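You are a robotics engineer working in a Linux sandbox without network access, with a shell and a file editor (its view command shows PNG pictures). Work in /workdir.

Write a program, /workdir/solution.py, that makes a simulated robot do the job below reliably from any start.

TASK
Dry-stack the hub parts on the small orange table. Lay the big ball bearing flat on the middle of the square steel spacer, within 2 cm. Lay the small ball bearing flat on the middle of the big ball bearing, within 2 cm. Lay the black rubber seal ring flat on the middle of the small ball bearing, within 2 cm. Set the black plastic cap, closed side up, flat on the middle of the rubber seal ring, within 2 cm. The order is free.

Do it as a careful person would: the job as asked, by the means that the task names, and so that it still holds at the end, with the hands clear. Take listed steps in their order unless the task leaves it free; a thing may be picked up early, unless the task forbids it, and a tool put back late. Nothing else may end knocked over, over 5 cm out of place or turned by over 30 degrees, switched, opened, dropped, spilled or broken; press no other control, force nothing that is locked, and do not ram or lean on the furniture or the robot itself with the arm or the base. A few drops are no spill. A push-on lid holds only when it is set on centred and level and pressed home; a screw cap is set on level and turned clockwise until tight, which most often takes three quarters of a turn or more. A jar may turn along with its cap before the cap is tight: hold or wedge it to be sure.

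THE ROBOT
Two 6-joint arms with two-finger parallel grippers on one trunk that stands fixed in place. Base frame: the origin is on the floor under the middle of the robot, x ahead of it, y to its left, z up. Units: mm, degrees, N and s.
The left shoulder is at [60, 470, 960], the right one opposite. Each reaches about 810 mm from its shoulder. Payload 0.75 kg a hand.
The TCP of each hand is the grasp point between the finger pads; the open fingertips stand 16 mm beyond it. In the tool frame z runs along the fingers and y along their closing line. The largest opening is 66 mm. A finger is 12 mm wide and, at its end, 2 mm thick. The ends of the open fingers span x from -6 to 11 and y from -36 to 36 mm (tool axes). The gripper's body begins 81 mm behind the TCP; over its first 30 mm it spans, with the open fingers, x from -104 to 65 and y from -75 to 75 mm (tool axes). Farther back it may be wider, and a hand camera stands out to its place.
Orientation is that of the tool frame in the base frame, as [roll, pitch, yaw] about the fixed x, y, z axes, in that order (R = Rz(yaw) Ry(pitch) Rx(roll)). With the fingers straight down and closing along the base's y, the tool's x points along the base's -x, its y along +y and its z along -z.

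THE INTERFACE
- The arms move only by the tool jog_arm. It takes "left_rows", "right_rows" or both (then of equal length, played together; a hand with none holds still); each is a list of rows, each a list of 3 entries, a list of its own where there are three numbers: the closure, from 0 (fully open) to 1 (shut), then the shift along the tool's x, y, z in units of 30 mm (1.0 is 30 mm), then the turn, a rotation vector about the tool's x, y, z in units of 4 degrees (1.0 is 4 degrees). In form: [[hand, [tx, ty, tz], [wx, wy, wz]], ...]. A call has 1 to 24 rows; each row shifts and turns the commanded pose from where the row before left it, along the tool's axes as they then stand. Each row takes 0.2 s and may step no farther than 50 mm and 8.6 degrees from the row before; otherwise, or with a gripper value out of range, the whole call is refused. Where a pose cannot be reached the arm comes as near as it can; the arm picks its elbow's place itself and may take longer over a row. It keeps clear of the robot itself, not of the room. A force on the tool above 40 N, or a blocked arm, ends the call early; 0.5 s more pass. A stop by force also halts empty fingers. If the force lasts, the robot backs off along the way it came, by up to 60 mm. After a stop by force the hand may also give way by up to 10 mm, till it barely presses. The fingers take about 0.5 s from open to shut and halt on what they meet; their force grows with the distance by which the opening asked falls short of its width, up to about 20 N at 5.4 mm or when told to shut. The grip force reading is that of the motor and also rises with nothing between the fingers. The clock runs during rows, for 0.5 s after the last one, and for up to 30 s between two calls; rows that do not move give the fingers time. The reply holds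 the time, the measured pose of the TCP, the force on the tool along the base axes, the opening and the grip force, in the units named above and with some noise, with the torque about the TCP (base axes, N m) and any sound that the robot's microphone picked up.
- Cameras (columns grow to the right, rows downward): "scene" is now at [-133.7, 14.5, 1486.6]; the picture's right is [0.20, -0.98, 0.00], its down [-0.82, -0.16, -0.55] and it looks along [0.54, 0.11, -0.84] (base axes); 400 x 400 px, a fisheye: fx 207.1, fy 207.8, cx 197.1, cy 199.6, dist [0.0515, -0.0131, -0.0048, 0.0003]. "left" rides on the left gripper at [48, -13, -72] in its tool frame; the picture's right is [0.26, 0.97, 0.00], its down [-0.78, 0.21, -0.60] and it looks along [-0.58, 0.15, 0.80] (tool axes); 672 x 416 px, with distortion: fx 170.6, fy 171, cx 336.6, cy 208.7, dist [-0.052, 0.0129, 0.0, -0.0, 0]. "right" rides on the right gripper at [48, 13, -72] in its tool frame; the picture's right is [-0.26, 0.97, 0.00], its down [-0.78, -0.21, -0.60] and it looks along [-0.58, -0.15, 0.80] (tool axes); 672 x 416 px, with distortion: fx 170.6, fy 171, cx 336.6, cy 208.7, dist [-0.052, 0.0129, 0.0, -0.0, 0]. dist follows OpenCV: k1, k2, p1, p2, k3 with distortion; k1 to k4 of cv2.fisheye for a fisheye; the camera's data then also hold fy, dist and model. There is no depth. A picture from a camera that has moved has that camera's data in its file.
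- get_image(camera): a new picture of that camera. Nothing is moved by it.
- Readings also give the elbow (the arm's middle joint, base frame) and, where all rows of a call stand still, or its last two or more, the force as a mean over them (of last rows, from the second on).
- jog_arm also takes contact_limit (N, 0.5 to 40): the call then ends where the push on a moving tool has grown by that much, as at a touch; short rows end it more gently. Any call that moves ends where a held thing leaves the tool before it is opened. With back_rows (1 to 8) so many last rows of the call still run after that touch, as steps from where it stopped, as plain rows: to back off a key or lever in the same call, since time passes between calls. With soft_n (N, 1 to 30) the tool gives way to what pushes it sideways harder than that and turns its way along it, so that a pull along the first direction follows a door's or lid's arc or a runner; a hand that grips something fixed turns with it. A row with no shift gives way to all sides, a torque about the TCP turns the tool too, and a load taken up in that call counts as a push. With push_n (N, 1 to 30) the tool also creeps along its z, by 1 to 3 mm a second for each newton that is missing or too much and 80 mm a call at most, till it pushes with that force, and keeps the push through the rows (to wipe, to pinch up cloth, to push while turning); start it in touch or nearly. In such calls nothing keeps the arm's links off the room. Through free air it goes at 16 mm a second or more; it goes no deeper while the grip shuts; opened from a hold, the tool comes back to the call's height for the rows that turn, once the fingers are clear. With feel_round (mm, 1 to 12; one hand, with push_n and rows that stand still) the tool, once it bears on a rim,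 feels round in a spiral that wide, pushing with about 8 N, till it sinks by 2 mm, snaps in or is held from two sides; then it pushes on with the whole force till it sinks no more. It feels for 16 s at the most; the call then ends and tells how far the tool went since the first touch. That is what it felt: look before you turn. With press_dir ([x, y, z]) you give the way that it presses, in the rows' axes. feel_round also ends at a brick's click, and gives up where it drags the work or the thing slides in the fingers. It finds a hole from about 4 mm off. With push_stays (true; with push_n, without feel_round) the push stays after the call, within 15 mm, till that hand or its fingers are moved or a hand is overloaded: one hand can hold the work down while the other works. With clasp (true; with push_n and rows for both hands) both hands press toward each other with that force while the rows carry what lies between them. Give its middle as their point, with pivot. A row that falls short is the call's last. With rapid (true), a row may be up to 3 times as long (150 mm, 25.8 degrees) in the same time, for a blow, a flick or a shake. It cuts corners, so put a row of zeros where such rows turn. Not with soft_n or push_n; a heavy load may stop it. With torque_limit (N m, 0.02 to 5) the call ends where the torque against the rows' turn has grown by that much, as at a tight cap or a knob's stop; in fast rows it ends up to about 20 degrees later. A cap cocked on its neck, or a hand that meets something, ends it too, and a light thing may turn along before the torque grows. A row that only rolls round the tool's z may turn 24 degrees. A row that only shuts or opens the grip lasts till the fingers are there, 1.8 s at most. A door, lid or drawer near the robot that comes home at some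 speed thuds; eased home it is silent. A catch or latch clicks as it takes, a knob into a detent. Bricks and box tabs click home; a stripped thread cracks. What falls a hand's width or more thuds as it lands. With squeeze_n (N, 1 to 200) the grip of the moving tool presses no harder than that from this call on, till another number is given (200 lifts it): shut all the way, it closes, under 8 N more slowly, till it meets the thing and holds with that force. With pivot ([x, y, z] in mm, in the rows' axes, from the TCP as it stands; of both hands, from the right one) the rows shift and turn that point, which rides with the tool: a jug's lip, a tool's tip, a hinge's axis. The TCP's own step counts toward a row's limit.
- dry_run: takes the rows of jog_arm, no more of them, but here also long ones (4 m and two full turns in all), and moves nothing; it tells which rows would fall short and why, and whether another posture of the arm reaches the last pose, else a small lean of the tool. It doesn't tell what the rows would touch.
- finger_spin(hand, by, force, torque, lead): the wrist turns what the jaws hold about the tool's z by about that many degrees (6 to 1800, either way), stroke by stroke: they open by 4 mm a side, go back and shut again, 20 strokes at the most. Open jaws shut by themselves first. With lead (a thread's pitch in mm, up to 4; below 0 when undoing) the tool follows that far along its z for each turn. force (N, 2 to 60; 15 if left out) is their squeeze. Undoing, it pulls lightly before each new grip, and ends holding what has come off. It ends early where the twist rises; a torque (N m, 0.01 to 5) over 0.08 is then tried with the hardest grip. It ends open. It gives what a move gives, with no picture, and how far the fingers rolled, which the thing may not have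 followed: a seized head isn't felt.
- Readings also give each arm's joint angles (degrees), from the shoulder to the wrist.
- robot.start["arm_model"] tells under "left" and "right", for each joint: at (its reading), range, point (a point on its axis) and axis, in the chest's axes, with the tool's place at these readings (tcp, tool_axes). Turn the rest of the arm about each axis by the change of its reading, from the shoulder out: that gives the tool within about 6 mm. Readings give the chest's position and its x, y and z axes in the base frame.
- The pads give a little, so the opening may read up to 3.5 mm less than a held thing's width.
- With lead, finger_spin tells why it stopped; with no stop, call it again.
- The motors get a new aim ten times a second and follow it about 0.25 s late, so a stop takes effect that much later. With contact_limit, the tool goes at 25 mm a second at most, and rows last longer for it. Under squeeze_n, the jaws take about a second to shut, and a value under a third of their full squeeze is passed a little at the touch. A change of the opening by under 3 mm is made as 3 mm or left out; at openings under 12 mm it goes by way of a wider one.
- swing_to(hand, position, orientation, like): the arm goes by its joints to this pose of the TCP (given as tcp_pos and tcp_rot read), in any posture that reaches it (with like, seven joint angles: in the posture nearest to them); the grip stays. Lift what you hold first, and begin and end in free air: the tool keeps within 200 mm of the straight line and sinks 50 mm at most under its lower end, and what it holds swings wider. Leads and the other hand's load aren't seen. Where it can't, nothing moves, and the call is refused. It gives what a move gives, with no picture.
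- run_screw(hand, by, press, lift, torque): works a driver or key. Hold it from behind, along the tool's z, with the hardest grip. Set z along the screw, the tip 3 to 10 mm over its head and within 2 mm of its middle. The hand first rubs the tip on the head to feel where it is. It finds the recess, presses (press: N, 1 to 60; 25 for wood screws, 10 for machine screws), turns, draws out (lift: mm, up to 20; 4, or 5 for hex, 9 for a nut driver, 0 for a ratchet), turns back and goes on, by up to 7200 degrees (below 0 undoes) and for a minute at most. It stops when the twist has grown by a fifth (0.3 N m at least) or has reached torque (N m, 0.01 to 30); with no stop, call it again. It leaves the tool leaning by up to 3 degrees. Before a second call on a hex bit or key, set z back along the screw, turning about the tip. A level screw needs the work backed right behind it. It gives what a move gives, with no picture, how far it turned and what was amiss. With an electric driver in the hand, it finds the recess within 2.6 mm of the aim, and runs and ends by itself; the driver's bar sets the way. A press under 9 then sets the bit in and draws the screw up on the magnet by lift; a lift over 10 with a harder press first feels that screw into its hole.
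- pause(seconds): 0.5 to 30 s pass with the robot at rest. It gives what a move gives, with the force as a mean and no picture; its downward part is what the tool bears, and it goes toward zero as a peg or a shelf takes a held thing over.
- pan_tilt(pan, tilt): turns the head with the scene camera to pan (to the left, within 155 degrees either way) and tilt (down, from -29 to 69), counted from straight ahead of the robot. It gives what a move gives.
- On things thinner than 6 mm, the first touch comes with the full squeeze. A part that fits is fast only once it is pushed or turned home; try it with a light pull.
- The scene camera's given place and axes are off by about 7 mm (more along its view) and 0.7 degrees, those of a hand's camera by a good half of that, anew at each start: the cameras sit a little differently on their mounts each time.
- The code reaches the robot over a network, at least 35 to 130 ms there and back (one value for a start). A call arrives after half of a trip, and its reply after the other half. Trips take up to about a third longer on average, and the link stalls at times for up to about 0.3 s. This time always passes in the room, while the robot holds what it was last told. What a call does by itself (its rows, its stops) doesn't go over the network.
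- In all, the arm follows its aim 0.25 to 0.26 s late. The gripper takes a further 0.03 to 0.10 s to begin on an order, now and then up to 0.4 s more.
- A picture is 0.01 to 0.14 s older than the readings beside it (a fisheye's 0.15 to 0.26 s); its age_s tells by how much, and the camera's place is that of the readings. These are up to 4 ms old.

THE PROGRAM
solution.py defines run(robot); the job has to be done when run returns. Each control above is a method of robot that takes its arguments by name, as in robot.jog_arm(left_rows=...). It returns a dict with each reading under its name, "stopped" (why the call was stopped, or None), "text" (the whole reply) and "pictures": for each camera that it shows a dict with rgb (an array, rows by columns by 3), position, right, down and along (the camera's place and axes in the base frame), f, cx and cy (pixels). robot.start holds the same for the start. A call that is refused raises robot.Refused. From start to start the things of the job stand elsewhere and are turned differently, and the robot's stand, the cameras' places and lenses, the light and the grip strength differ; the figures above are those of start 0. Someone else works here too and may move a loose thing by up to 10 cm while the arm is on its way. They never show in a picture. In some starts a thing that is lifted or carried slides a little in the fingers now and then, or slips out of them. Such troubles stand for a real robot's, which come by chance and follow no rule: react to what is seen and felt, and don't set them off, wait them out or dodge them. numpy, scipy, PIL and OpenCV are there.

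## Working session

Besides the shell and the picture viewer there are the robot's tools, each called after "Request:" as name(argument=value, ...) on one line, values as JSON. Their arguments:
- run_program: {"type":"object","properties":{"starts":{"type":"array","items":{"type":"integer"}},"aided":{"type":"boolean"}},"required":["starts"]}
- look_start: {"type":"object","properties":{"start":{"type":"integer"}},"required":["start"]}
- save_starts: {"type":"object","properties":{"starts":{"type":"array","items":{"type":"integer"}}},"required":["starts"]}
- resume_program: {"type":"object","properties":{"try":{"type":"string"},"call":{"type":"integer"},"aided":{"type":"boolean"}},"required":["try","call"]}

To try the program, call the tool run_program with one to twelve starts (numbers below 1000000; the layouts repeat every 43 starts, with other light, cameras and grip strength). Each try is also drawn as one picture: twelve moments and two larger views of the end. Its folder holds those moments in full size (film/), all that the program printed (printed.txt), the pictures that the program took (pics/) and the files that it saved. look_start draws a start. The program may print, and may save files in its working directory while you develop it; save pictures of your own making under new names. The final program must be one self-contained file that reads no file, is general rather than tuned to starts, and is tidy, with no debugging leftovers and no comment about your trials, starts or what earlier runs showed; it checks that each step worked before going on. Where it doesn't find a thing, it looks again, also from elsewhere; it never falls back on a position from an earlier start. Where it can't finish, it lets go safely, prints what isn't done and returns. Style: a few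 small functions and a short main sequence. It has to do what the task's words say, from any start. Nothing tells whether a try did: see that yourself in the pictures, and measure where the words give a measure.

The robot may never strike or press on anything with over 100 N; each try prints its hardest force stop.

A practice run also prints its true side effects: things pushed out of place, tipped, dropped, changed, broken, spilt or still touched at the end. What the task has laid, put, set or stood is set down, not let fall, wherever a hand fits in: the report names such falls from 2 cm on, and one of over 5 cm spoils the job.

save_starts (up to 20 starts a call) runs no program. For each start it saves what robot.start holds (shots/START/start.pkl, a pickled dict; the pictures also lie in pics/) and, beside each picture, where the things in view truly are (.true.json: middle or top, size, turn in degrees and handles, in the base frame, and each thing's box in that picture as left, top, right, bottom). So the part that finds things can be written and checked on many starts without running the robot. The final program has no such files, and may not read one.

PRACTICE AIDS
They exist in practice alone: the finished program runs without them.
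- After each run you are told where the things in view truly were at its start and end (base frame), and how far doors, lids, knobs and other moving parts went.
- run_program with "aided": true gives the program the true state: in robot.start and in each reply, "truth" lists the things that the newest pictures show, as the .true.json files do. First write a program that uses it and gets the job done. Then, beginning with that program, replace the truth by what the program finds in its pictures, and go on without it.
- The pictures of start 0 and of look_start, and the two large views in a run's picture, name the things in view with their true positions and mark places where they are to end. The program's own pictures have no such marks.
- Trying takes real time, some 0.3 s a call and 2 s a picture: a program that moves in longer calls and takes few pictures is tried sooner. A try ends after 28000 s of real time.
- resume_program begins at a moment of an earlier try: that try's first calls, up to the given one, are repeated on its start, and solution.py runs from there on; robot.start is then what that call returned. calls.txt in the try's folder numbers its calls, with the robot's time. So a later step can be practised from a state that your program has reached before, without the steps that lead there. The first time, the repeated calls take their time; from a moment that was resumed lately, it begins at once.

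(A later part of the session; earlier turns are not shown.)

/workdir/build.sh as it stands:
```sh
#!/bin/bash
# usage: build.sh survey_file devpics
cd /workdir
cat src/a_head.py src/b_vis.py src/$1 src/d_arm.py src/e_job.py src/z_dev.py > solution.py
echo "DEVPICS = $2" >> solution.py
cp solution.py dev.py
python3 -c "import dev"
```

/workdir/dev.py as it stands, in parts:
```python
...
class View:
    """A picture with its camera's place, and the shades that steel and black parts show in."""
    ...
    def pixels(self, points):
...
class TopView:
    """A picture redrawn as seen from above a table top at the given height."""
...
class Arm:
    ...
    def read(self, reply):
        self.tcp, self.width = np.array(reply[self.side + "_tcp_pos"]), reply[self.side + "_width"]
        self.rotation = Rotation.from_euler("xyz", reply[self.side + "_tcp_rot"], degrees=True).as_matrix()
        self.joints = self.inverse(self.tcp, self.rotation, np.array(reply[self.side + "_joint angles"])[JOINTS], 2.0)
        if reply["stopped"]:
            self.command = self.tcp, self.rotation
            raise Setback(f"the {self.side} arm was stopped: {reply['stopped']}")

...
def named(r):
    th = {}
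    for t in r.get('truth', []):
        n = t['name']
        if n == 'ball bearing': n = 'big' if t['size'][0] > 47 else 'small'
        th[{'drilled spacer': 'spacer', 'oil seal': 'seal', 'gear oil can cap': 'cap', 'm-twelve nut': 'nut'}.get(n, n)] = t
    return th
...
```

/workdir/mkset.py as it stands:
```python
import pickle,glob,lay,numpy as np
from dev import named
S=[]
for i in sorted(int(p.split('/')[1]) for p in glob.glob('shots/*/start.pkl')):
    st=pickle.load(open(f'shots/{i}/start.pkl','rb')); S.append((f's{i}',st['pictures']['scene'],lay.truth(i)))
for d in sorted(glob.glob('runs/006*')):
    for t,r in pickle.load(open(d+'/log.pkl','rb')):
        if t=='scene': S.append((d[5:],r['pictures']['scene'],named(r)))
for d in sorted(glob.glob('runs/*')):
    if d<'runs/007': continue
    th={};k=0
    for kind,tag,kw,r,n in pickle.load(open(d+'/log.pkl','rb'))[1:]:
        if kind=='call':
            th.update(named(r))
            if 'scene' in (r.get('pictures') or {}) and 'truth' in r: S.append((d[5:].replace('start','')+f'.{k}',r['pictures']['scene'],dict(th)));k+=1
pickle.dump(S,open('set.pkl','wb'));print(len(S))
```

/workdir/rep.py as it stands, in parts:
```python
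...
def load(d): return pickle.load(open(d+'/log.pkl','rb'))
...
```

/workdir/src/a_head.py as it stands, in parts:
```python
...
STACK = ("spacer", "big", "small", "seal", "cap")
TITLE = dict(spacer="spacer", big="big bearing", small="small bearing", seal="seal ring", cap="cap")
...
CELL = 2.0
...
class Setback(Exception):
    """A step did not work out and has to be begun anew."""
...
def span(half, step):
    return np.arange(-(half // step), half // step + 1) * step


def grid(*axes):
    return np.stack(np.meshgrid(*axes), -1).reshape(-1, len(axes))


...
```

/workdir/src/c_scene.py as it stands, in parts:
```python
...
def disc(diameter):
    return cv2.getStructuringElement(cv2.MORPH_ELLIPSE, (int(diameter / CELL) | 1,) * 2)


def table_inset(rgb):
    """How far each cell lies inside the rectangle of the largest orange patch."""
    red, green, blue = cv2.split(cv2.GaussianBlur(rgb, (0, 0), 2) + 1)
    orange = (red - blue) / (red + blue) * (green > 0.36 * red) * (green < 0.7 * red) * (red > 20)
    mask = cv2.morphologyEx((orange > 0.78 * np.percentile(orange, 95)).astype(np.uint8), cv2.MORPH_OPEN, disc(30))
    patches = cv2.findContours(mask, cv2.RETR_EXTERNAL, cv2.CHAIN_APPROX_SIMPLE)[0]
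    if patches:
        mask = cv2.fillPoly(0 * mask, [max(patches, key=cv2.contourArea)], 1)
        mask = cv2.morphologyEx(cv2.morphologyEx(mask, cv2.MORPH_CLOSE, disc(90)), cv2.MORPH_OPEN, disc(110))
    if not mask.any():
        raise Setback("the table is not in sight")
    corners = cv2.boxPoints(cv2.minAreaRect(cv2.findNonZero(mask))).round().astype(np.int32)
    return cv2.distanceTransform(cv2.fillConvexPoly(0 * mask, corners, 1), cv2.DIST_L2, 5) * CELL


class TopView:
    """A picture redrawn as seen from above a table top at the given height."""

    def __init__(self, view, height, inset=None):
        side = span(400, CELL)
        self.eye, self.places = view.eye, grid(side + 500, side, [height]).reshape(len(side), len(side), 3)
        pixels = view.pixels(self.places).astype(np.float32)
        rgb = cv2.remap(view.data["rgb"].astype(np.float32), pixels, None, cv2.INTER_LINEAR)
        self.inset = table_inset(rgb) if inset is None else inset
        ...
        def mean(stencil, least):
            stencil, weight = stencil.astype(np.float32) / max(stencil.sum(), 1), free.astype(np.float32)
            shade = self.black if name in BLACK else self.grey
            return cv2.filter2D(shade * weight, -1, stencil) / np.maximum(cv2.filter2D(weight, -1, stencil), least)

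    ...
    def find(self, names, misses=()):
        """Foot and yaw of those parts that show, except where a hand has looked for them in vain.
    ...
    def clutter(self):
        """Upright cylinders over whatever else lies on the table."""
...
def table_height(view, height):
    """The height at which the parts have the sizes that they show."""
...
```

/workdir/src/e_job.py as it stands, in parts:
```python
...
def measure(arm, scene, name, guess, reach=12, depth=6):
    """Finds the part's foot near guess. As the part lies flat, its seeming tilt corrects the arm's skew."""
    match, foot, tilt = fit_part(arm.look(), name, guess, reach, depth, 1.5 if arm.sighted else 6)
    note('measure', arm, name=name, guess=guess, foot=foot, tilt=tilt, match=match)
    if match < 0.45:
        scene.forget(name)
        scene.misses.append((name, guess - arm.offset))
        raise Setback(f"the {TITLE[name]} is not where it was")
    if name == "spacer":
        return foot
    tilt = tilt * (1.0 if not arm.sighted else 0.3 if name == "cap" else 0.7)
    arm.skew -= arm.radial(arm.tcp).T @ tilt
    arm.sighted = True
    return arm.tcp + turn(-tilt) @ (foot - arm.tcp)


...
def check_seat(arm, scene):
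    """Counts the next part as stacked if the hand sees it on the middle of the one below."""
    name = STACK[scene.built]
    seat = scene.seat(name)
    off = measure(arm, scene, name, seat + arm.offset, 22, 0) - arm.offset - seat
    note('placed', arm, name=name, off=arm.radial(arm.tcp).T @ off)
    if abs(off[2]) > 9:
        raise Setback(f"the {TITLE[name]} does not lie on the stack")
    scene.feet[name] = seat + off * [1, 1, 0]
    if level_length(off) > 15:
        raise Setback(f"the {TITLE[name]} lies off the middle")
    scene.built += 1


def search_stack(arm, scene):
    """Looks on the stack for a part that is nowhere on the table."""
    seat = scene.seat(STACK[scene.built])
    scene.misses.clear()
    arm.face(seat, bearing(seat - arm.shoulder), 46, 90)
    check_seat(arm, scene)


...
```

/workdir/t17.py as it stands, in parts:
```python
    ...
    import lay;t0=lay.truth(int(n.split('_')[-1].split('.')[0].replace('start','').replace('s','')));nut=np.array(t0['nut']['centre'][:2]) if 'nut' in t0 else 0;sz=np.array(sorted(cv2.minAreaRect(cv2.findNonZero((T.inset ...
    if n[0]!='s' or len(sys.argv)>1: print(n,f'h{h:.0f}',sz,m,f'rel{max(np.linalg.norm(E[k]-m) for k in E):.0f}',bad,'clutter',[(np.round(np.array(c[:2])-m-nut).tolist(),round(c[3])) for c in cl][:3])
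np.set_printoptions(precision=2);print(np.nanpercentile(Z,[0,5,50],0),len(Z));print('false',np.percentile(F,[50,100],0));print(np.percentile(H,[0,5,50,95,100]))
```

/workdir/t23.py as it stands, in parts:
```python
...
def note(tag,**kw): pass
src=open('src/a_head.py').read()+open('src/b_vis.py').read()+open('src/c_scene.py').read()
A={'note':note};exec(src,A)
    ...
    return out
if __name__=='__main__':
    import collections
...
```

Request:
run_program(starts=[86,87,88,89,90,92,94,95,96,98,102,103], aided=true)

```text
start 86: the program ran to its end; ended at 275 s after 212 calls; force stops 0; side effects: none; picture: runs/012_start86/film.png
truly, at the start (base frame, mm): ball bearing middle [303.0, 36.0, 993.0], turned -175.0 degrees; drilled spacer middle [418.0, 18.0, 993.0], turned -35.0 degrees; ball bearing middle [496.0, -121.0, 993.0], turned 168.0 degrees; oil seal middle [467.0, 195.0, 988.0], turned -7.0 degrees; gear oil can cap middle [531.0, 67.0, 993.0], turned 18.0 degrees; gearbox jack lever middle [217.0, -13.0, 855.0], turned to -0.0 degrees (shut 0.0, open 34.0); gearbox table middle [495.0, 71.0, 848.0], slid to -0.0 (shut 0.0, open 90.0)
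truly, at the end (base frame, mm): ball bearing middle [417.0, 18.0, 1009.0], turned -166.0 degrees; drilled spacer middle [418.0, 18.0, 993.0], turned -35.0 degrees; ball bearing middle [496.0, -121.0, 993.0], turned 168.0 degrees; oil seal middle [467.0, 195.0, 989.0], turned -7.0 degrees; gear oil can cap middle [531.0, 67.0, 993.0], turned 18.0 degrees
truly, parts that move: gearbox jack lever turns from 0 (shut) to 34 (open) degrees: -0 at the start, -0 to -0 on the way, -0 at the end; gearbox table slides from 0 (shut) to 90 (open) mm: -0 at the start, -0 to -0 on the way, -0 at the end; gearbox jack release valve turns from 0 (shut) to 90 (open) degrees: 0 at the start, 0 to 0 on the way, 0 at the end
the small bearing is not where it was
the small bearing is not where it was
the small bearing lies off the middle
the fingers do not hold the small bearing
the small bearing is not where it was
the small bearing is not where it was
the small bearing is not where it was
the small bearing is not where it was
the small bearing is not where it was
the small bearing is not where it was
the small bearing is not where it was
the small bearing is not where it was
the small bearing is not where it was
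the small bearing is not where it was
the small bearing is not where it was
Not stacked: small bearing, seal ring, cap

start 87: the program ran to its end; ended at 134 s after 110 calls; force stops 0; side effects: none; picture: runs/012_start87/film.png
truly, at the start (base frame, mm): ball bearing middle [335.0, 85.0, 993.0], turned 17.0 degrees; drilled spacer middle [454.0, 48.0, 993.0], turned 85.0 degrees; ball bearing middle [350.0, -112.0, 993.0], turned 105.0 degrees; oil seal middle [417.0, 141.0, 988.0], turned -162.0 degrees; gear oil can cap middle [459.0, -94.0, 993.0], turned 63.0 degrees; gearbox jack lever middle [244.0, 138.0, 855.0], turned to -0.0 degrees (shut 0.0, open 34.0); m-twelve nut middle [563.0, -90.0, 990.0], turned -90.0 degrees; gearbox table middle [500.0, 0.0, 848.0], slid to -0.0 (shut 0.0, open 90.0)
truly, at the end (base frame, mm): ball bearing middle [454.0, 47.0, 1009.0], turned 25.0 degrees; drilled spacer middle [454.0, 48.0, 993.0], turned 85.0 degrees; ball bearing middle [455.0, 46.0, 1025.0], turned 120.0 degrees; oil seal middle [454.0, 47.0, 1036.0], turned -165.0 degrees; gear oil can cap middle [453.0, 49.0, 1048.0], turned 68.0 degrees
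truly, parts that move: gearbox jack lever turns from 0 (shut) to 34 (open) degrees: -0 at the start, -0 to -0 on the way, -0 at the end; gearbox table slides from 0 (shut) to 90 (open) mm: -0 at the start, -0 to -0 on the way, -0 at the end; gearbox jack release valve turns from 0 (shut) to 90 (open) degrees: 0 at the start, 0 to 0 on the way, 0 at the end
All parts are stacked.

start 88: the program ran to its end; ended at 143 s after 110 calls; force stops 0; side effects: none; picture: runs/012_start88/film.png
truly, at the start (base frame, mm): ball bearing middle [381.0, 56.0, 993.0], turned 7.0 degrees; drilled spacer middle [509.0, -47.0, 993.0], turned -8.0 degrees; ball bearing middle [410.0, -109.0, 993.0], turned 149.0 degrees; oil seal middle [379.0, -7.0, 988.0], turned -175.0 degrees; gear oil can cap middle [562.0, -129.0, 993.0], turned -140.0 degrees; gearbox jack lever middle [294.0, 88.0, 855.0], turned to -0.0 degrees (shut 0.0, open 34.0); m-twelve nut middle [613.0, -140.0, 990.0], turned -90.0 degrees; gearbox table middle [550.0, -50.0, 848.0], slid to -0.0 (shut 0.0, open 90.0)
truly, at the end (base frame, mm): ball bearing middle [509.0, -47.0, 1009.0], turned -9.0 degrees; drilled spacer middle [509.0, -47.0, 993.0], turned -8.0 degrees; ball bearing middle [510.0, -46.0, 1025.0], turned 146.0 degrees; oil seal middle [509.0, -45.0, 1036.0], turned 173.0 degrees; gear oil can cap middle [509.0, -45.0, 1048.0], turned -123.0 degrees
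truly, parts that move: gearbox jack lever turns from 0 (shut) to 34 (open) degrees: -0 at the start, -0 to -0 on the way, -0 at the end; gearbox table slides from 0 (shut) to 90 (open) mm: -0 at the start, -0 to -0 on the way, -0 at the end; gearbox jack release valve turns from 0 (shut) to 90 (open) degrees: 0 at the start, 0 to 0 on the way, 0 at the end
All parts are stacked.

start 89: the program ran to its end; ended at 137 s after 111 calls; force stops 0; side effects: none; picture: runs/012_start89/film.png
truly, at the start (base frame, mm): ball bearing middle [383.0, 85.0, 993.0], turned -74.0 degrees; drilled spacer middle [488.0, 78.0, 993.0], turned -147.0 degrees; ball bearing middle [346.0, -75.0, 993.0], turned 158.0 degrees; oil seal middle [646.0, 127.0, 988.0], turned -144.0 degrees; gear oil can cap middle [573.0, -106.0, 993.0], turned -162.0 degrees; gearbox jack lever middle [244.0, 138.0, 855.0], turned to -0.0 degrees (shut 0.0, open 34.0); gearbox table middle [500.0, 0.0, 848.0], slid to -0.0 (shut 0.0, open 90.0); m-twelve nut middle [678.0, -90.0, 990.0], turned -90.0 degrees
truly, at the end (base frame, mm): ball bearing middle [488.0, 77.0, 1009.0], turned -66.0 degrees; drilled spacer middle [488.0, 78.0, 993.0], turned -147.0 degrees; ball bearing middle [489.0, 76.0, 1025.0], turned -174.0 degrees; oil seal middle [488.0, 77.0, 1036.0], turned -153.0 degrees; gear oil can cap middle [488.0, 76.0, 1048.0], turned -143.0 degrees
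truly, parts that move: gearbox jack lever turns from 0 (shut) to 34 (open) degrees: -0 at the start, -0 to -0 on the way, -0 at the end; gearbox table slides from 0 (shut) to 90 (open) mm: -0 at the start, -0 to -0 on the way, -0 at the end; gearbox jack release valve turns from 0 (shut) to 90 (open) degrees: 0 at the start, 0 to 0 on the way, 0 at the end
All parts are stacked.

start 90: the program ran to its end; ended at 146 s after 111 calls; force stops 0; side effects: none; picture: runs/012_start90/film.png
truly, at the start (base frame, mm): ball bearing middle [327.0, 106.0, 993.0], turned 79.0 degrees; drilled spacer middle [427.0, 99.0, 993.0], turned 116.0 degrees; ball bearing middle [337.0, -72.0, 993.0], turned 85.0 degrees; oil seal middle [550.0, 84.0, 988.0], turned -65.0 degrees; gear oil can cap middle [485.0, -133.0, 993.0], turned -10.0 degrees; gearbox jack lever middle [244.0, 138.0, 855.0], turned to -0.0 degrees (shut 0.0, open 34.0); m-twelve nut middle [559.0, -90.0, 990.0], turned -90.0 degrees; gearbox table middle [500.0, 0.0, 848.0], slid to -0.0 (shut 0.0, open 90.0)
truly, at the end (base frame, mm): ball bearing middle [426.0, 99.0, 1009.0], turned 88.0 degrees; drilled spacer middle [427.0, 99.0, 993.0], turned 116.0 degrees; ball bearing middle [426.0, 99.0, 1025.0], turned 104.0 degrees; oil seal middle [425.0, 99.0, 1036.0], turned -72.0 degrees; gear oil can cap middle [426.0, 98.0, 1048.0], turned 8.0 degrees
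truly, parts that move: gearbox jack lever turns from 0 (shut) to 34 (open) degrees: -0 at the start, -0 to -0 on the way, -0 at the end; gearbox table slides from 0 (shut) to 90 (open) mm: -0 at the start, -0 to -0 on the way, -0 at the end; gearbox jack release valve turns from 0 (shut) to 90 (open) degrees: 0 at the start, 0 to 0 on the way, 0 at the end
All parts are stacked.

start 92: the program ran to its end; ended at 143 s after 115 calls; force stops 0; side effects: none; picture: runs/012_start92/film.png
truly, at the start (base frame, mm): ball bearing middle [378.0, 73.0, 993.0], turned -170.0 degrees; drilled spacer middle [465.0, -48.0, 993.0], turned 105.0 degrees; ball bearing middle [424.0, -165.0, 993.0], turned 129.0 degrees; oil seal middle [571.0, 9.0, 988.0], turned 111.0 degrees; gear oil can cap middle [641.0, -178.0, 993.0], turned -110.0 degrees; gearbox jack lever middle [294.0, 88.0, 855.0], turned to -0.0 degrees (shut 0.0, open 34.0); gearbox table middle [550.0, -50.0, 848.0], slid to -0.0 (shut 0.0, open 90.0)
truly, at the end (base frame, mm): ball bearing middle [466.0, -48.0, 1009.0], turned 174.0 degrees; drilled spacer middle [465.0, -48.0, 993.0], turned 105.0 degrees; ball bearing middle [466.0, -49.0, 1025.0], turned 134.0 degrees; oil seal middle [467.0, -50.0, 1036.0], turned 107.0 degrees; gear oil can cap middle [467.0, -49.0, 1048.0], turned -93.0 degrees
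truly, parts that move: gearbox jack lever turns from 0 (shut) to 34 (open) degrees: -0 at the start, -0 to -0 on the way, -0 at the end; gearbox table slides from 0 (shut) to 90 (open) mm: -0 at the start, -0 to -0 on the way, -0 at the end; gearbox jack release valve turns from 0 (shut) to 90 (open) degrees: 0 at the start, 0 to 0 on the way, 0 at the end
All parts are stacked.

start 94: the program ran to its end; ended at 137 s after 109 calls; force stops 0; side effects: none; picture: runs/012_start94/film.png
truly, at the start (base frame, mm): ball bearing middle [334.0, 75.0, 993.0], turned -76.0 degrees; drilled spacer middle [444.0, -25.0, 993.0], turned -109.0 degrees; ball bearing middle [346.0, -105.0, 993.0], turned 47.0 degrees; oil seal middle [482.0, 98.0, 988.0], turned -119.0 degrees; gear oil can cap middle [501.0, -200.0, 993.0], turned -106.0 degrees; gearbox jack lever middle [244.0, 88.0, 855.0], turned to -0.0 degrees (shut 0.0, open 34.0); m-twelve nut middle [585.0, -140.0, 990.0], turned -90.0 degrees; gearbox table middle [500.0, -50.0, 848.0], slid to -0.0 (shut 0.0, open 90.0)
truly, at the end (base frame, mm): ball bearing middle [445.0, -23.0, 1009.0], turned -92.0 degrees; drilled spacer middle [444.0, -25.0, 993.0], turned -109.0 degrees; ball bearing middle [445.0, -23.0, 1025.0], turned 41.0 degrees; oil seal middle [444.0, -22.0, 1036.0], turned -128.0 degrees; gear oil can cap middle [445.0, -22.0, 1048.0], turned -91.0 degrees
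truly, parts that move: gearbox jack lever turns from 0 (shut) to 34 (open) degrees: -0 at the start, -0 to -0 on the way, -0 at the end; gearbox table slides from 0 (shut) to 90 (open) mm: -0 at the start, -0 to -0 on the way, -0 at the end; gearbox jack release valve turns from 0 (shut) to 90 (open) degrees: 0 at the start, 0 to 0 on the way, 0 at the end
All parts are stacked.

start 95: the program ran to its end; ended at 141 s after 116 calls; force stops 0; side effects: none; picture: runs/012_start95/film.png
truly, at the start (base frame, mm): ball bearing middle [371.0, 30.0, 993.0], turned 23.0 degrees; drilled spacer middle [534.0, -88.0, 993.0], turned -113.0 degrees; ball bearing middle [437.0, -63.0, 993.0], turned -102.0 degrees; oil seal middle [452.0, 85.0, 988.0], turned 164.0 degrees; gear oil can cap middle [536.0, -183.0, 993.0], turned -46.0 degrees; gearbox jack lever middle [244.0, 88.0, 855.0], turned to -0.0 degrees (shut 0.0, open 34.0); gearbox table middle [500.0, -50.0, 848.0], slid to -0.0 (shut 0.0, open 90.0); m-twelve nut middle [645.0, -140.0, 990.0], turned -90.0 degrees
truly, at the end (base frame, mm): ball bearing middle [534.0, -87.0, 1009.0], turned 1.0 degrees; drilled spacer middle [534.0, -88.0, 993.0], turned -113.0 degrees; ball bearing middle [533.0, -88.0, 1025.0], turned -113.0 degrees; oil seal middle [532.0, -88.0, 1036.0], turned 148.0 degrees; gear oil can cap middle [532.0, -87.0, 1048.0], turned -40.0 degrees
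truly, parts that move: gearbox jack lever turns from 0 (shut) to 34 (open) degrees: -0 at the start, -0 to -0 on the way, -0 at the end; gearbox table slides from 0 (shut) to 90 (open) mm: -0 at the start, -0 to -0 on the way, -0 at the end; gearbox jack release valve turns from 0 (shut) to 90 (open) degrees: 0 at the start, 0 to 0 on the way, 0 at the end
All parts are stacked.

start 96: the program ran to its end; ended at 136 s after 117 calls; force stops 0; side effects: none; picture: runs/012_start96/film.png
truly, at the start (base frame, mm): ball bearing middle [428.0, 189.0, 993.0], turned 104.0 degrees; drilled spacer middle [463.0, 13.0, 993.0], turned -29.0 degrees; ball bearing middle [474.0, -90.0, 993.0], turned 96.0 degrees; oil seal middle [490.0, 104.0, 988.0], turned 10.0 degrees; gear oil can cap middle [558.0, -58.0, 993.0], turned -6.0 degrees; gearbox jack lever middle [294.0, 188.0, 855.0], turned to -0.0 degrees (shut 0.0, open 34.0); m-twelve nut middle [620.0, -40.0, 990.0], turned -90.0 degrees; gearbox table middle [550.0, 50.0, 848.0], slid to -0.0 (shut 0.0, open 90.0)
truly, at the end (base frame, mm): ball bearing middle [465.0, 13.0, 1009.0], turned 93.0 degrees; drilled spacer middle [463.0, 13.0, 993.0], turned -29.0 degrees; ball bearing middle [465.0, 13.0, 1025.0], turned 102.0 degrees; oil seal middle [466.0, 13.0, 1036.0], turned 4.0 degrees; gear oil can cap middle [464.0, 12.0, 1048.0], turned -3.0 degrees; gearbox jack lever middle [294.0, 188.0, 855.0], turned to -0.0 degrees (shut 0.0, open 34.0)
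truly, parts that move: gearbox jack lever turns from 0 (shut) to 34 (open) degrees: -0 at the start, -0 to -0 on the way, -0 at the end; gearbox table slides from 0 (shut) to 90 (open) mm: -0 at the start, -0 to -0 on the way, -0 at the end
All parts are stacked.

start 98: the program ran to its end; ended at 142 s after 110 calls; force stops 0; side effects: none; picture: runs/012_start98/film.png
truly, at the start (base frame, mm): ball bearing middle [351.0, 141.0, 993.0], turned 154.0 degrees; drilled spacer middle [417.0, 28.0, 993.0], turned 11.0 degrees; ball bearing middle [383.0, -114.0, 993.0], turned -8.0 degrees; oil seal middle [549.0, 91.0, 988.0], turned 150.0 degrees; gear oil can cap middle [519.0, -143.0, 993.0], turned 15.0 degrees; gearbox jack lever middle [244.0, 138.0, 855.0], turned to -0.0 degrees (shut 0.0, open 34.0); m-twelve nut middle [576.0, -90.0, 990.0], turned -90.0 degrees; gearbox table middle [500.0, 0.0, 848.0], slid to -0.0 (shut 0.0, open 90.0)
truly, at the end (base frame, mm): ball bearing middle [418.0, 26.0, 1009.0], turned 150.0 degrees; drilled spacer middle [417.0, 28.0, 993.0], turned 11.0 degrees; ball bearing middle [417.0, 26.0, 1025.0], turned -3.0 degrees; oil seal middle [417.0, 27.0, 1036.0], turned 135.0 degrees; gear oil can cap middle [416.0, 26.0, 1048.0], turned 43.0 degrees
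truly, parts that move: gearbox jack lever turns from 0 (shut) to 34 (open) degrees: -0 at the start, -0 to -0 on the way, -0 at the end; gearbox table slides from 0 (shut) to 90 (open) mm: -0 at the start, -0 to -0 on the way, -0 at the end; gearbox jack release valve turns from 0 (shut) to 90 (open) degrees: 0 at the start, 0 to 0 on the way, 0 at the end
All parts are stacked.

start 102: the program ran to its end; ended at 143 s after 112 calls; force stops 0; side effects: none; picture: runs/012_start102/film.png
truly, at the start (base frame, mm): ball bearing middle [393.0, 142.0, 993.0], turned 157.0 degrees; drilled spacer middle [445.0, 31.0, 993.0], turned -153.0 degrees; ball bearing middle [388.0, -100.0, 993.0], turned -171.0 degrees; oil seal middle [586.0, 169.0, 988.0], turned -79.0 degrees; gear oil can cap middle [458.0, -61.0, 993.0], turned -59.0 degrees; gearbox jack lever middle [294.0, 188.0, 855.0], turned to -0.0 degrees (shut 0.0, open 34.0); m-twelve nut middle [614.0, -40.0, 990.0], turned -90.0 degrees; gearbox table middle [550.0, 50.0, 848.0], slid to -0.0 (shut 0.0, open 90.0)
truly, at the end (base frame, mm): ball bearing middle [445.0, 31.0, 1009.0], turned 154.0 degrees; drilled spacer middle [445.0, 31.0, 993.0], turned -153.0 degrees; ball bearing middle [445.0, 30.0, 1025.0], turned -168.0 degrees; oil seal middle [446.0, 29.0, 1036.0], turned -102.0 degrees; gear oil can cap middle [445.0, 29.0, 1048.0], turned -54.0 degrees; gearbox jack lever middle [294.0, 188.0, 855.0], turned to -0.0 degrees (shut 0.0, open 34.0)
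truly, parts that move: gearbox jack lever turns from 0 (shut) to 34 (open) degrees: -0 at the start, -0 to -0 on the way, -0 at the end; gearbox table slides from 0 (shut) to 90 (open) mm: -0 at the start, -0 to -0 on the way, -0 at the end; gearbox jack release valve turns from 0 (shut) to 90 (open) degrees: 0 at the start, 0 to 0 on the way, 0 at the end
All parts are stacked.

start 103: the program ran to its end; ended at 138 s after 111 calls; force stops 0; side effects: none; picture: runs/012_start103/film.png
truly, at the start (base frame, mm): ball bearing middle [345.0, 84.0, 993.0], turned 22.0 degrees; drilled spacer middle [399.0, -18.0, 993.0], turned -49.0 degrees; ball bearing middle [369.0, -135.0, 993.0], turned -176.0 degrees; oil seal middle [423.0, 74.0, 988.0], turned -16.0 degrees; gear oil can cap middle [453.0, -136.0, 993.0], turned -3.0 degrees; gearbox jack lever middle [244.0, 138.0, 855.0], turned to -0.0 degrees (shut 0.0, open 34.0); m-twelve nut middle [574.0, -90.0, 990.0], turned -90.0 degrees; gearbox table middle [500.0, 0.0, 848.0], slid to -0.0 (shut 0.0, open 90.0)
truly, at the end (base frame, mm): ball bearing middle [400.0, -18.0, 1009.0], turned 21.0 degrees; drilled spacer middle [399.0, -18.0, 993.0], turned -49.0 degrees; ball bearing middle [400.0, -18.0, 1025.0], turned -174.0 degrees; oil seal middle [400.0, -19.0, 1036.0], turned -19.0 degrees; gear oil can cap middle [399.0, -21.0, 1048.0], turned 8.0 degrees
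truly, parts that move: gearbox jack lever turns from 0 (shut) to 34 (open) degrees: -0 at the start, -0 to -0 on the way, -0 at the end; gearbox table slides from 0 (shut) to 90 (open) mm: -0 at the start, -0 to -0 on the way, -0 at the end; gearbox jack release valve turns from 0 (shut) to 90 (open) degrees: 0 at the start, 0 to 0 on the way, 0 at the end
All parts are stacked.
```

```bash
cd /workdir; python3 rep.py 012_start86 | cut -c1-200 | head -48; cat full.py
```

```text
===== runs/012_start86
7 map h956 b1 spa[446  18 956] cap[558  72 956] big[318  34 956] sma[636  48 956] sea[490 206 956] cl []
7 9s choose l name=big cost=2.80 goal=[446.   18.  972.3]
10 15s measure l name=big guess=[318.   34.  956.3] foot=[305.3  47.9 981.6] tilt=[1.8 1.1 0. ] match=0.92
10 15s plan l cost=2.80 heading=-59.38 tilt=28 offset=[-10.7  10.6  25.8] skew=[ 0.  -2.1  0. ]
14 19s measure l name=big guess=[307.3  44.6 982.1] foot=[308.1  44.2 981.1] tilt=[-0.   0.1  0. ] match=0.91
18 24s grip l width=50.80
21 28s measure l name=spacer guess=[436.2  28.2 981.1] foot=[421.3  24.8 980.9] tilt=[0.4 0.2 0. ] match=0.90
23 30s measure l name=spacer guess=[421.3  24.8 980.9] foot=[421.5  25.3 981. ] tilt=[0.3 0.2 0. ] match=0.92
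25 34s set l err=[-0.9 -0.5  0.5] width=50.80 tilt=28
28 37s measure l name=big guess=[421.5  25.3 997. ] foot=[419.3  26.5 998.6] tilt=[0.5 0.3 0. ] match=0.84
28 37s placed l name=big off=[-1.9 -1.   1.7]
32 map h956 b2 spa[446  18 956] cap[562  70 956] sma[636  48 956] sea[492 208 956] big[444  19 972] cl []
32 42s choose l name=small cost=5.27 goal=[444.   18.8 988.3]
35 46s measure l name=small guess=[611.5  55.3 981. ] foot=[602.   43.4 981.2] tilt=[0. 0. 0.] match=0.07
35 46s setback l why=the small bearing is not where it was width=65.90
38 map h956 b2 spa[446  18 956] cap[558  74 956] sea[490 210 956] big[444  19 972] cl [[636, 58, 967, 16]]
40 map h956 b2 spa[446  18 956] cap[558  72 956] sea[490 206 956] big[444  19 972] cl [[632, 58, 967, 12]]
44 map h956 b2 spa[446  18 956] cap[558  68 956] sea[490 206 956] big[444  19 972] sma[488 200 956] cl [[632, 58, 967, 12]]
44 57s choose l name=small cost=9.84 goal=[444.   18.8 988.3]
47 61s measure l name=small guess=[463.5 207.3 981. ] foot=[468.1 195.2 969.4] tilt=[0.1 0.1 0. ] match=0.30
47 61s setback l why=the small bearing is not where it was width=65.90
50 map h956 b2 spa[446  18 956] cap[562  70 956] sea[494 208 956] big[444  19 972] cl [[634, 56, 967, 12]]
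52 map h956 b2 spa[446  18 956] cap[560  74 956] sea[490 210 956] big[444  19 972] cl [[636, 58, 967, 16]]
56 map h956 b2 spa[446  18 956] cap[558  68 956] sea[494 198 956] big[444  19 972] cl [[636, 58, 967, 16]]
60 map h956 b2 spa[420  10 956] cap[534  66 956] sea[452 188 956] big[420  10 972] cl [[636, 58, 967, 16]]
63 82s measure l name=small guess=[ 395.5   17.3 1013. ] foot=[ 398.2   41.4 1016.9] tilt=[ 0.2 -0.1  0. ] match=0.84
63 82s placed l name=small off=[-17.7  16.3   3.9]
63 82s setback l why=the small bearing lies off the middle width=65.90
66 map h956 b2 spa[448  16 956] cap[558  72 956] sea[490 206 956] big[448  16 972] sma[423  34 988] cl []
66 85s choose l name=small cost=6.92 goal=[448.   16.  988.3]
69 88s measure l name=small guess=[ 398.1   41.2 1013. ] foot=[ 401.6   43.5 1031.8] tilt=[-0.2 -0.   0. ] match=0.86
69 88s plan l cost=6.92 heading=-57.75 tilt=28 offset=[-21.1   9.8  43.5] skew=[-0.  -2.5  0. ]
73 93s measure l name=small guess=[ 401.5   43.7 1031.8] foot=[ 402.2   43.2 1023.3] tilt=[0.3 0.5 0. ] match=0.83
77 99s grip l width=0.00
77 99s setback l why=the fingers do not hold the small bearing width=0.00
83 map h956 b2 spa[448  16 956] cap[562  70 956] sea[492 208 956] big[448  16 972] cl [[636, 58, 967, 8]]
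85 map h956 b2 spa[448  16 956] cap[558  74 956] sea[490 210 956] big[448  16 972] sma[636  50 956] cl []
85 109s choose l name=small cost=8.58 goal=[448.   16.  988.3]
88 113s measure l name=small guess=[616.1  58.9 991.4] foot=[612.   72.1 979.7] tilt=[ 0. -0.  0.] match=0.08
88 113s setback l why=the small bearing is not where it was width=65.90
91 map h956 b2 spa[448  16 956] cap[560  72 956] sea[490 208 956] big[448  16 972] cl [[634, 54, 967, 14]]
93 map h956 b2 spa[448  16 956] cap[562  72 956] sea[492 206 956] big[448  16 972] cl [[636, 60, 967, 6], [238, 62, 967, 12]]
97 map h956 b2 spa[448  16 956] cap[544  68 956] sea[492 206 956] big[448  16 972] sma[476 196 956] cl [[636, 60, 967, 6], [238, 62, 967, 12]]
97 124s choose l name=small cost=7.84 goal=[448.   16.  988.3]
100 127s measure l name=small guess=[456.1 204.9 991.4] foot=[ 448.5  190.  1004.6] tilt=[ 0.  -0.1  0. ] match=0.23
100 127s setback l why=the small bearing is not where it was width=65.90
103 map h956 b2 spa[448  16 956] cap[560  74 956] sea[490 210 956] big[448  16 972] cl [[638, 54, 967, 17]]
# full.py run:call ... -> whole hand pictures at these measure notes, with guess (magenta) and fit (green)
from ov import *
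ims=[]
for a in sys.argv[1:]:
    d,c=a.split(':')
    for n,tag,kw,st,pic,th in items(glob.glob('runs/'+d)[0]):
        if tag=='measure' and n==int(c):
            v=mkview(pic[st['side']],st);im=v.data['rgb'][...,::-1].copy()
            for f,col in((kw['guess'],(255,0,255)),(kw['foot'],(0,255,0))):
                for q in v.pixels(circle(RADIUS[kw['name']],HEIGHT[kw['name']],1,24)[:,0]+f): cv2.circle(im,tuple(q.round().astype(int)),1,col,-1)
            im=im[::-1,::-1][60:,100:-100].copy();cv2.putText(im,f"{a} {kw['name']} {kw['match']:.2f}",(2,14),0,.5,(255,255,255));ims.append(im)
mont(ims,3)
```

```bash
cd /workdir; ls runs/012_start86/pics | head -8; cat > tv.py <<'E'
# tv.py run call -> head picture, and the top view with table inset, grey, black
import sys,glob,pickle
from dev import *
d=glob.glob('runs/'+sys.argv[1])[0]
for kind,tag,kw,r,n in pickle.load(open(d+'/log.pkl','rb')):
    if kind=='call' and n==int(sys.argv[2]): p=r['pictures']['scene']
v=View(p);h=float(sys.argv[3]) if len(sys.argv)>3 else 985.
T=TopView(v,h);rgb=cv2.remap(p['rgb'],v.pixels(T.places).astype('float32'),None,1)
e=cv2.Canny((T.inset>0).astype('uint8')*255,50,100)>0;r2=rgb.copy();r2[e]=(0,255,0)
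g=lambda a:cv2.cvtColor((a*255).astype('uint8'),cv2.COLOR_GRAY2RGB)
f=lambda a:np.rot90(a)[:,::-1]
cv2.imwrite('v.png',np.hstack([cv2.resize(p['rgb'],(401,401)),f(r2),f(g(T.grey))])[...,::-1])
E
python3 tv.py 012_start86 7
```

```text
000_left.json
000_left.png
000_right.json
000_right.png
000_scene.json
000_scene.png
002_left.json
002_left.png
```

View /workdir/v.png

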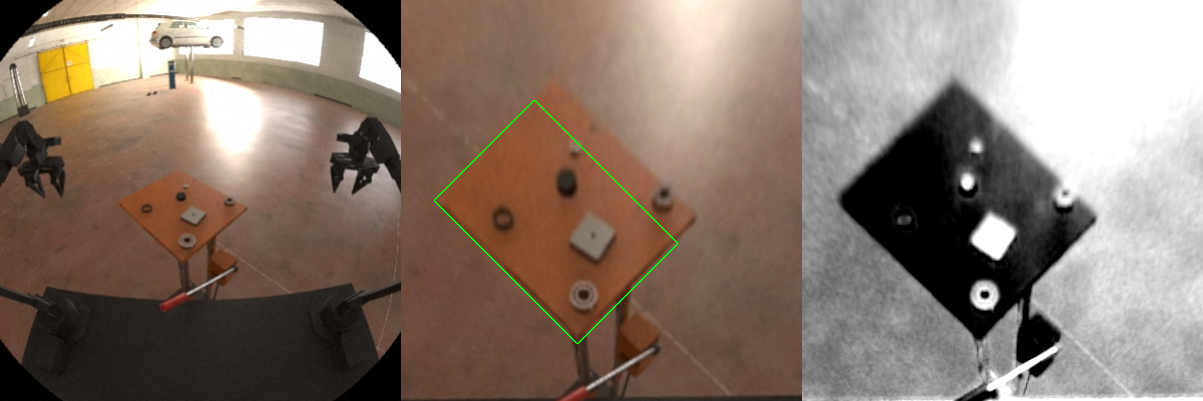

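```bash
cd /workdir; python3 mkset.py; cat > t24.py <<'E'
import pickle,sys,time
def note(tag,**kw): pass
exec(open('src/a_head.py').read()+open('src/b_vis.py').read()+open('src/c_scene.py').read())
np.set_printoptions(precision=0,suppress=True,linewidth=200)
def inset2(rgb,info=None):
    red, green, blue = cv2.split(cv2.GaussianBlur(rgb, (0, 0), 2) + 1)
    orange = (red - blue) / (red + blue) * (green > 0.36 * red) * (green < 0.7 * red) * (red > 20)
    tries=[]
    for share in np.arange(0.5,0.9,0.07):
        mask = cv2.morphologyEx((orange > share * np.percentile(orange, 95)).astype(np.uint8), cv2.MORPH_OPEN, disc(30))
        patches = cv2.findContours(mask, cv2.RETR_EXTERNAL, cv2.CHAIN_APPROX_SIMPLE)[0]
        if patches:
            mask = cv2.fillPoly(0 * mask, [max(patches, key=cv2.contourArea)], 1)
            mask = cv2.morphologyEx(cv2.morphologyEx(mask, cv2.MORPH_CLOSE, disc(90)), cv2.MORPH_OPEN, disc(110))
        if mask.any():
            corners = cv2.boxPoints(cv2.minAreaRect(cv2.findNonZero(mask))).round().astype(np.int32)
            table=cv2.fillConvexPoly(0 * mask, corners, 1)
            inside,outside=table>cv2.erode(table,disc(24)),cv2.dilate(table,disc(24))>table
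            tries.append((orange[inside].mean()-orange[outside].mean() if outside.any() else 0,share,table))
    c,s,t=max(tries,key=lambda e:e[0])
    if info is not None: info+=[c,s]
    return cv2.distanceTransform(t, cv2.DIST_L2, 5) * CELL
if __name__=='__main__':
    S=[s for s in pickle.load(open('set.pkl','rb')) if '.' not in s[0] or s[0].endswith('.0') or s[0].endswith('.2')]
    side = span(400, CELL);places=grid(side + 500, side, [985.]).reshape(len(side), len(side), 3);R=[]
    for n,p,th in S:
        v=View(p);rgb=cv2.remap(p['rgb'].astype(np.float32), v.pixels(places).astype(np.float32), None, 1)
        sz=lambda i:np.array(sorted(cv2.minAreaRect(cv2.findNonZero((i>0).astype('uint8')))[1]))*2
        info=[];t=time.time();b=sz(inset2(rgb,info));t=time.time()-t
        try:a=sz(table_inset(rgb))
        except Setback:a=np.zeros(2)
        R.append([*a,*b])
        if max(abs(a-[328,392]).max(),abs(b-[328,392]).max())>22: print(n,a,b,'%.2f %.2f'%tuple(info))
    print(len(R),np.percentile(R,[0,5,50,95,100],0),t)
E
python3 t24.py
```

```text
358
s1 [323. 333.] [332. 340.] 0.22 0.71
s4 [330. 425.] [360. 428.] 0.24 0.71
s5 [330. 402.] [340. 415.] 0.35 0.64
s6 [329. 415.] [338. 414.] 0.17 0.71
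s7 [286. 327.] [286. 327.] 0.24 0.78
s9 [342. 418.] [342. 418.] 0.15 0.78
s10 [318. 410.] [334. 424.] 0.21 0.64
s13 [330. 388.] [344. 420.] 0.22 0.57
s15 [318. 330.] [318. 330.] 0.18 0.78
s16 [292. 405.] [338. 412.] 0.27 0.64
s19 [340. 418.] [346. 428.] 0.18 0.64
s23 [330. 408.] [340. 418.] 0.23 0.64
s24 [346. 416.] [358. 432.] 0.31 0.57
s25 [341. 400.] [369. 421.] 0.26 0.57
s27 [332. 336.] [342. 350.] 0.23 0.64
s28 [338. 416.] [346. 428.] 0.18 0.64
s31 [334. 405.] [340. 418.] 0.21 0.64
s34 [332. 410.] [346. 426.] 0.21 0.57
s35 [337. 418.] [348. 418.] 0.23 0.64
s36 [338. 416.] [342. 424.] 0.12 0.71
s37 [338. 410.] [348. 428.] 0.28 0.57
s38 [290. 362.] [338. 350.] 0.20 0.64
s39 [336. 414.] [336. 414.] 0.20 0.78
s40 [306. 400.] [338. 422.] 0.23 0.57
s41 [329. 410.] [342. 424.] 0.24 0.64
s42 [352. 412.] [360. 425.] 0.20 0.64
s43 [341. 349.] [345. 365.] 0.21 0.71
s44 [254. 334.] [254. 334.] 0.19 0.78
006_start0 [337. 409.] [342. 414.] 0.26 0.71
006_start13 [336. 400.] [346. 422.] 0.30 0.57
006_start15 [328. 398.] [340. 416.] 0.25 0.64
006_start2 [336. 414.] [346. 428.] 0.24 0.64
007_0.0 [337. 409.] [342. 414.] 0.26 0.71
007_0.2 [337. 409.] [342. 414.] 0.28 0.71
007_2.0 [342. 416.] [350. 429.] 0.24 0.64
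007_2.2 [340. 415.] [350. 429.] 0.24 0.64
008_11.0 [331. 402.] [340. 414.] 0.33 0.64
008_13.0 [332. 400.] [346. 422.] 0.30 0.57
008_15.2 [328. 400.] [347. 422.] 0.24 0.57
008_21.0 [338. 406.] [350. 420.] 0.26 0.64
008_21.2 [338. 406.] [350. 422.] 0.28 0.64
008_3.0 [336. 406.] [344. 416.] 0.33 0.64
008_31.0 [332. 402.] [346. 420.] 0.26 0.57
008_31.2 [330. 400.] [344. 420.] 0.26 0.57
008_33.0 [342. 410.] [346. 414.] 0.29 0.71
008_36.0 [340. 418.] [344. 426.] 0.18 0.71
008_36.2 [340. 418.] [350. 434.] 0.18 0.64
008_42.0 [340. 418.] [352. 430.] 0.25 0.64
008_42.2 [338. 418.] [348. 432.] 0.26 0.64
009_50.0 [340. 410.] [350. 420.] 0.31 0.64
009_50.2 [342. 414.] [350. 422.] 0.32 0.64
009_56.0 [336. 413.] [348. 434.] 0.30 0.57
009_56.2 [336. 416.] [348. 436.] 0.27 0.57
009_57.0 [334. 406.] [344. 416.] 0.36 0.64
009_57.2 [334. 404.] [342. 416.] 0.34 0.64
009_64.0 [334. 404.] [342. 416.] 0.30 0.64
009_64.2 [334. 402.] [348. 420.] 0.32 0.57
009_69.0 [334. 404.] [342. 418.] 0.34 0.64
009_69.2 [332. 406.] [342. 418.] 0.34 0.64
009_79.0 [348. 436.] [358. 446.] 0.29 0.64
009_79.2 [348. 434.] [360. 448.] 0.28 0.64
009_85.0 [334. 412.] [351. 437.] 0.23 0.57
009_85.2 [334. 410.] [350. 430.] 0.22 0.57
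010_56.0 [337. 414.] [348. 434.] 0.30 0.57
010_56.2 [334. 416.] [348. 436.] 0.28 0.57
010_68.0 [342. 411.] [352. 420.] 0.17 0.71
010_68.2 [342. 407.] [361. 423.] 0.18 0.64
010_69.0 [334. 408.] [342. 418.] 0.33 0.64
010_69.2 [334. 404.] [344. 416.] 0.32 0.64
010_71.0 [342. 416.] [352. 429.] 0.31 0.64
010_71.2 [340. 418.] [348. 428.] 0.30 0.64
010_76.0 [346. 408.] [352. 414.] 0.24 0.71
010_79.0 [346. 434.] [355. 447.] 0.29 0.64
010_79.2 [347. 435.] [358. 448.] 0.28 0.64
010_81.0 [340. 416.] [356. 432.] 0.30 0.57
010_81.2 [340. 418.] [358. 432.] 0.31 0.57
010_85.0 [334. 410.] [344. 422.] 0.23 0.64
010_85.2 [334. 410.] [350. 430.] 0.22 0.57
011_69.0 [334. 408.] [342. 418.] 0.33 0.64
011_71.0 [340. 420.] [358. 436.] 0.30 0.57
011_81.0 [344. 420.] [356. 432.] 0.29 0.57
012_103.0 [330. 400.] [340. 416.] 0.31 0.57
012_103.2 [330. 401.] [342. 418.] 0.30 0.57
012_86.0 [283. 404.] [342. 416.] 0.20 0.64
012_86.2 [283. 402.] [339. 414.] 0.21 0.64
012_88.0 [341. 418.] [348. 428.] 0.23 0.64
012_88.2 [338. 417.] [346. 430.] 0.24 0.64
012_89.0 [330. 410.] [342. 420.] 0.33 0.64
012_89.2 [330. 402.] [344. 420.] 0.33 0.57
012_90.0 [332. 405.] [340. 416.] 0.33 0.64
012_95.0 [340. 410.] [348. 427.] 0.25 0.64
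012_95.2 [336. 406.] [350. 422.] 0.23 0.64
012_96.0 [334. 410.] [352. 430.] 0.25 0.57
012_96.2 [334. 412.] [353. 433.] 0.27 0.57
012_98.0 [330. 406.] [348. 424.] 0.27 0.57
012_98.2 [328. 406.] [346. 424.] 0.27 0.57
138 [[254. 327. 254. 327.]
 [316. 373. 332. 373.]
 [334. 406. 344. 417.]
 [344. 418. 358. 436.]
 [352. 436. 369. 448.]] 0.16836905479431152
```

```bash
cd /workdir; python3 - <<'E'
def sub(f,a,b,n=1):
    s=open(f).read(); assert s.count(a)==1,(f,a,s.count(a)); s=s.replace(a,b); open(f,'w').write(s)
f='src/c_scene.py'
s=open(f).read()
a=s.index('def table_inset'); b=s.index('class TopView')
s=s[:a]+'''def main_rectangle(mask):
    """The filled rectangle around the body of the largest patch."""
    mask = cv2.morphologyEx(mask.astype(np.uint8), cv2.MORPH_OPEN, disc(30))
    patches = cv2.findContours(mask, cv2.RETR_EXTERNAL, cv2.CHAIN_APPROX_SIMPLE)[0]
    if patches:
        mask = cv2.fillPoly(0 * mask, [max(patches, key=cv2.contourArea)], 1)
        mask = cv2.morphologyEx(cv2.morphologyEx(mask, cv2.MORPH_CLOSE, disc(90)), cv2.MORPH_OPEN, disc(110))
    if mask.any():
        cv2.fillConvexPoly(mask, cv2.boxPoints(cv2.minAreaRect(cv2.findNonZero(mask))).round().astype(np.int32), 1)
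    return mask


def table_inset(rgb):
    """How far each cell lies inside the table: of all orange rectangles, the one with the sharpest border."""
    def sharpness(mask):
        return orange[mask > cv2.erode(mask, disc(24))].mean() - orange[cv2.dilate(mask, disc(24)) > mask].mean()

    red, green, blue = cv2.split(cv2.GaussianBlur(rgb, (0, 0), 2) + 1)
    orange = (red - blue) / (red + blue) * (green > 0.36 * red) * (green < 0.7 * red) * (red > 20)
    masks = [main_rectangle(orange > share * np.percentile(orange, 95)) for share in np.arange(0.5, 0.9, 0.07)]
    masks = [mask for mask in masks if 0 < mask.mean() < 0.6]
    if not masks:
        raise Setback("the table is not in sight")
    return cv2.distanceTransform(max(masks, key=sharpness), cv2.DIST_L2, 5) * CELL - 4


'''+s[b:]
open(f,'w').write(s)
f='src/e_job.py'
sub(f,'if match < 0.45:','if match < 0.45 or abs(foot - guess)[2] > depth + 9:')
sub(f,'''    if abs(off[2]) > 9:
        raise Setback(f"the {TITLE[name]} does not lie on the stack")
''','')
sub(f,'seat - arm.shoulder), 46, 90)','seat - arm.shoulder), 36, 160)')
E
cat > t25.py <<'E'
import pickle,sys,time
from multiprocessing import Pool
N=[]
def note(tag,**kw): N.append(kw)
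exec(open('src/a_head.py').read()+open('src/b_vis.py').read()+open('src/c_scene.py').read())
import lay
cv2.setNumThreads(1)
np.set_printoptions(precision=0,suppress=True,linewidth=200)
def job(s):
    n,p,th=s;v=View(p)
    try: h=table_height(v,960.)
    except Setback as e: print(n,e);return
    N.clear();T=TopView(v,h);f=T.find(STACK)
    E={k:f[k][0][:2]-th[k]['centre'][:2] for k in STACK if k in th and k in f};m=np.median(list(E.values()),0)
    bad=[k for k in E if np.linalg.norm(E[k]-m)>14]+[k for k in STACK if k not in f]
    sc=[max([x['score'] for x in N if x['name']==k and k in f and np.linalg.norm(x['foot']-f[k][0])<5],default=np.nan) for k in STACK]
    cl=T.clutter()
    if bad or len(cl)>1 or abs(h-990)>22: print(n,f'h{h:.0f}',bad,np.round(cl).tolist(),flush=True)
    return [h,len(cl),*np.array(sc)*100]
if __name__=='__main__':
    S=[s for s in pickle.load(open('set.pkl','rb')) if s[0].endswith('.0') and s[0]>=(sys.argv[1:]+['0'])[0]]
    R=[r for r in Pool(2).map(job,S) if r];print(len(S),np.nanpercentile(R,[0,5,50,95,100],0),np.mean([r[1] for r in R]))
E
time OMP_NUM_THREADS=1 python3 t25.py
```

```text
009_79.0 h1017 [] [[678.0, -135.0, 1028.0, 15.0]]
010_56.0 h995 [] [[356.0, 135.0, 1006.0, 14.0], [632.0, -33.0, 1006.0, 7.0]]
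011_81.0 h1021 [] [[641.0, -80.0, 1032.0, 18.0]]
010_79.0 h1014 [] [[682.0, -137.0, 1025.0, 17.0]]
010_81.0 h1015 [] [[651.0, -82.0, 1026.0, 18.0]]
012_96.0 h1013 [] [[586.0, -41.0, 1024.0, 16.0]]
45 [[ 979.    0.   70.   47.   45.   36.   75.]
 [ 984.    0.   76.   51.   54.   38.   78.]
 [ 999.    1.   83.   65.   63.   49.   82.]
 [1015.    1.   87.   84.   78.   64.   87.]
 [1021.    2.   88.   88.   85.   72.   88.]] 0.8888888888888888
real	1m0.240s
user	1m46.950s
sys	0m4.656s
```

```bash
cd /workdir; ./build.sh c_scene.py False; cat > res.py <<'E'
# res.py RUN -> per try: time, setbacks, final offsets between neighbours in the stack (from the truth log)
import sys,glob,pickle,numpy as np
from dev import named,STACK
for d in sorted(glob.glob('runs/'+sys.argv[1])):
    L=pickle.load(open(d+'/log.pkl','rb'));th={};sb=[];ms=[];clock=0;snd=[]
    for kind,tag,kw,r,n in L:
        if kind=='call':
            th.update(named(r));clock=r.get('clock',clock)
            if 'sound' in r or r.get('stopped'): snd.append((n,r.get('sound'),r.get('stopped')))
        elif tag=='setback': sb.append(kw['why'])
        elif tag=='measure': ms.append(kw['match'])
    off=[np.round(np.hypot(*(np.array(th[b]['centre'])-th[a]['centre'])[:2])) for a,b in zip(STACK,STACK[1:])] if th else ''
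    print(d[5:],f'{clock:.0f}s',[int(o) for o in off],f'minmatch {min(ms):.2f}',sb[:4],snd[:3])
E
python3 res.py '012*'
```

```text
012_start102 143s [0, 1, 1, 1] minmatch 0.56 [] []
012_start103 138s [1, 0, 1, 2] minmatch 0.63 [] []
012_start86 275s [1, 160, 317, 143] minmatch 0.06 ['the small bearing is not where it was', 'the small bearing is not where it was', 'the small bearing lies off the middle', 'the fingers do not hold the small bearing'] []
012_start87 134s [1, 1, 1, 2] minmatch 0.66 [] []
012_start88 143s [0, 1, 1, 0] minmatch 0.73 [] []
012_start89 137s [1, 1, 1, 1] minmatch 0.62 [] []
012_start90 146s [1, 0, 1, 1] minmatch 0.52 [] []
012_start92 143s [1, 1, 1, 1] minmatch 0.71 [] []
012_start94 137s [2, 0, 1, 1] minmatch 0.62 [] []
012_start95 141s [1, 1, 1, 1] minmatch 0.77 [] []
012_start96 136s [2, 0, 1, 2] minmatch 0.53 [] []
012_start98 142s [2, 1, 1, 1] minmatch 0.71 [] []
```

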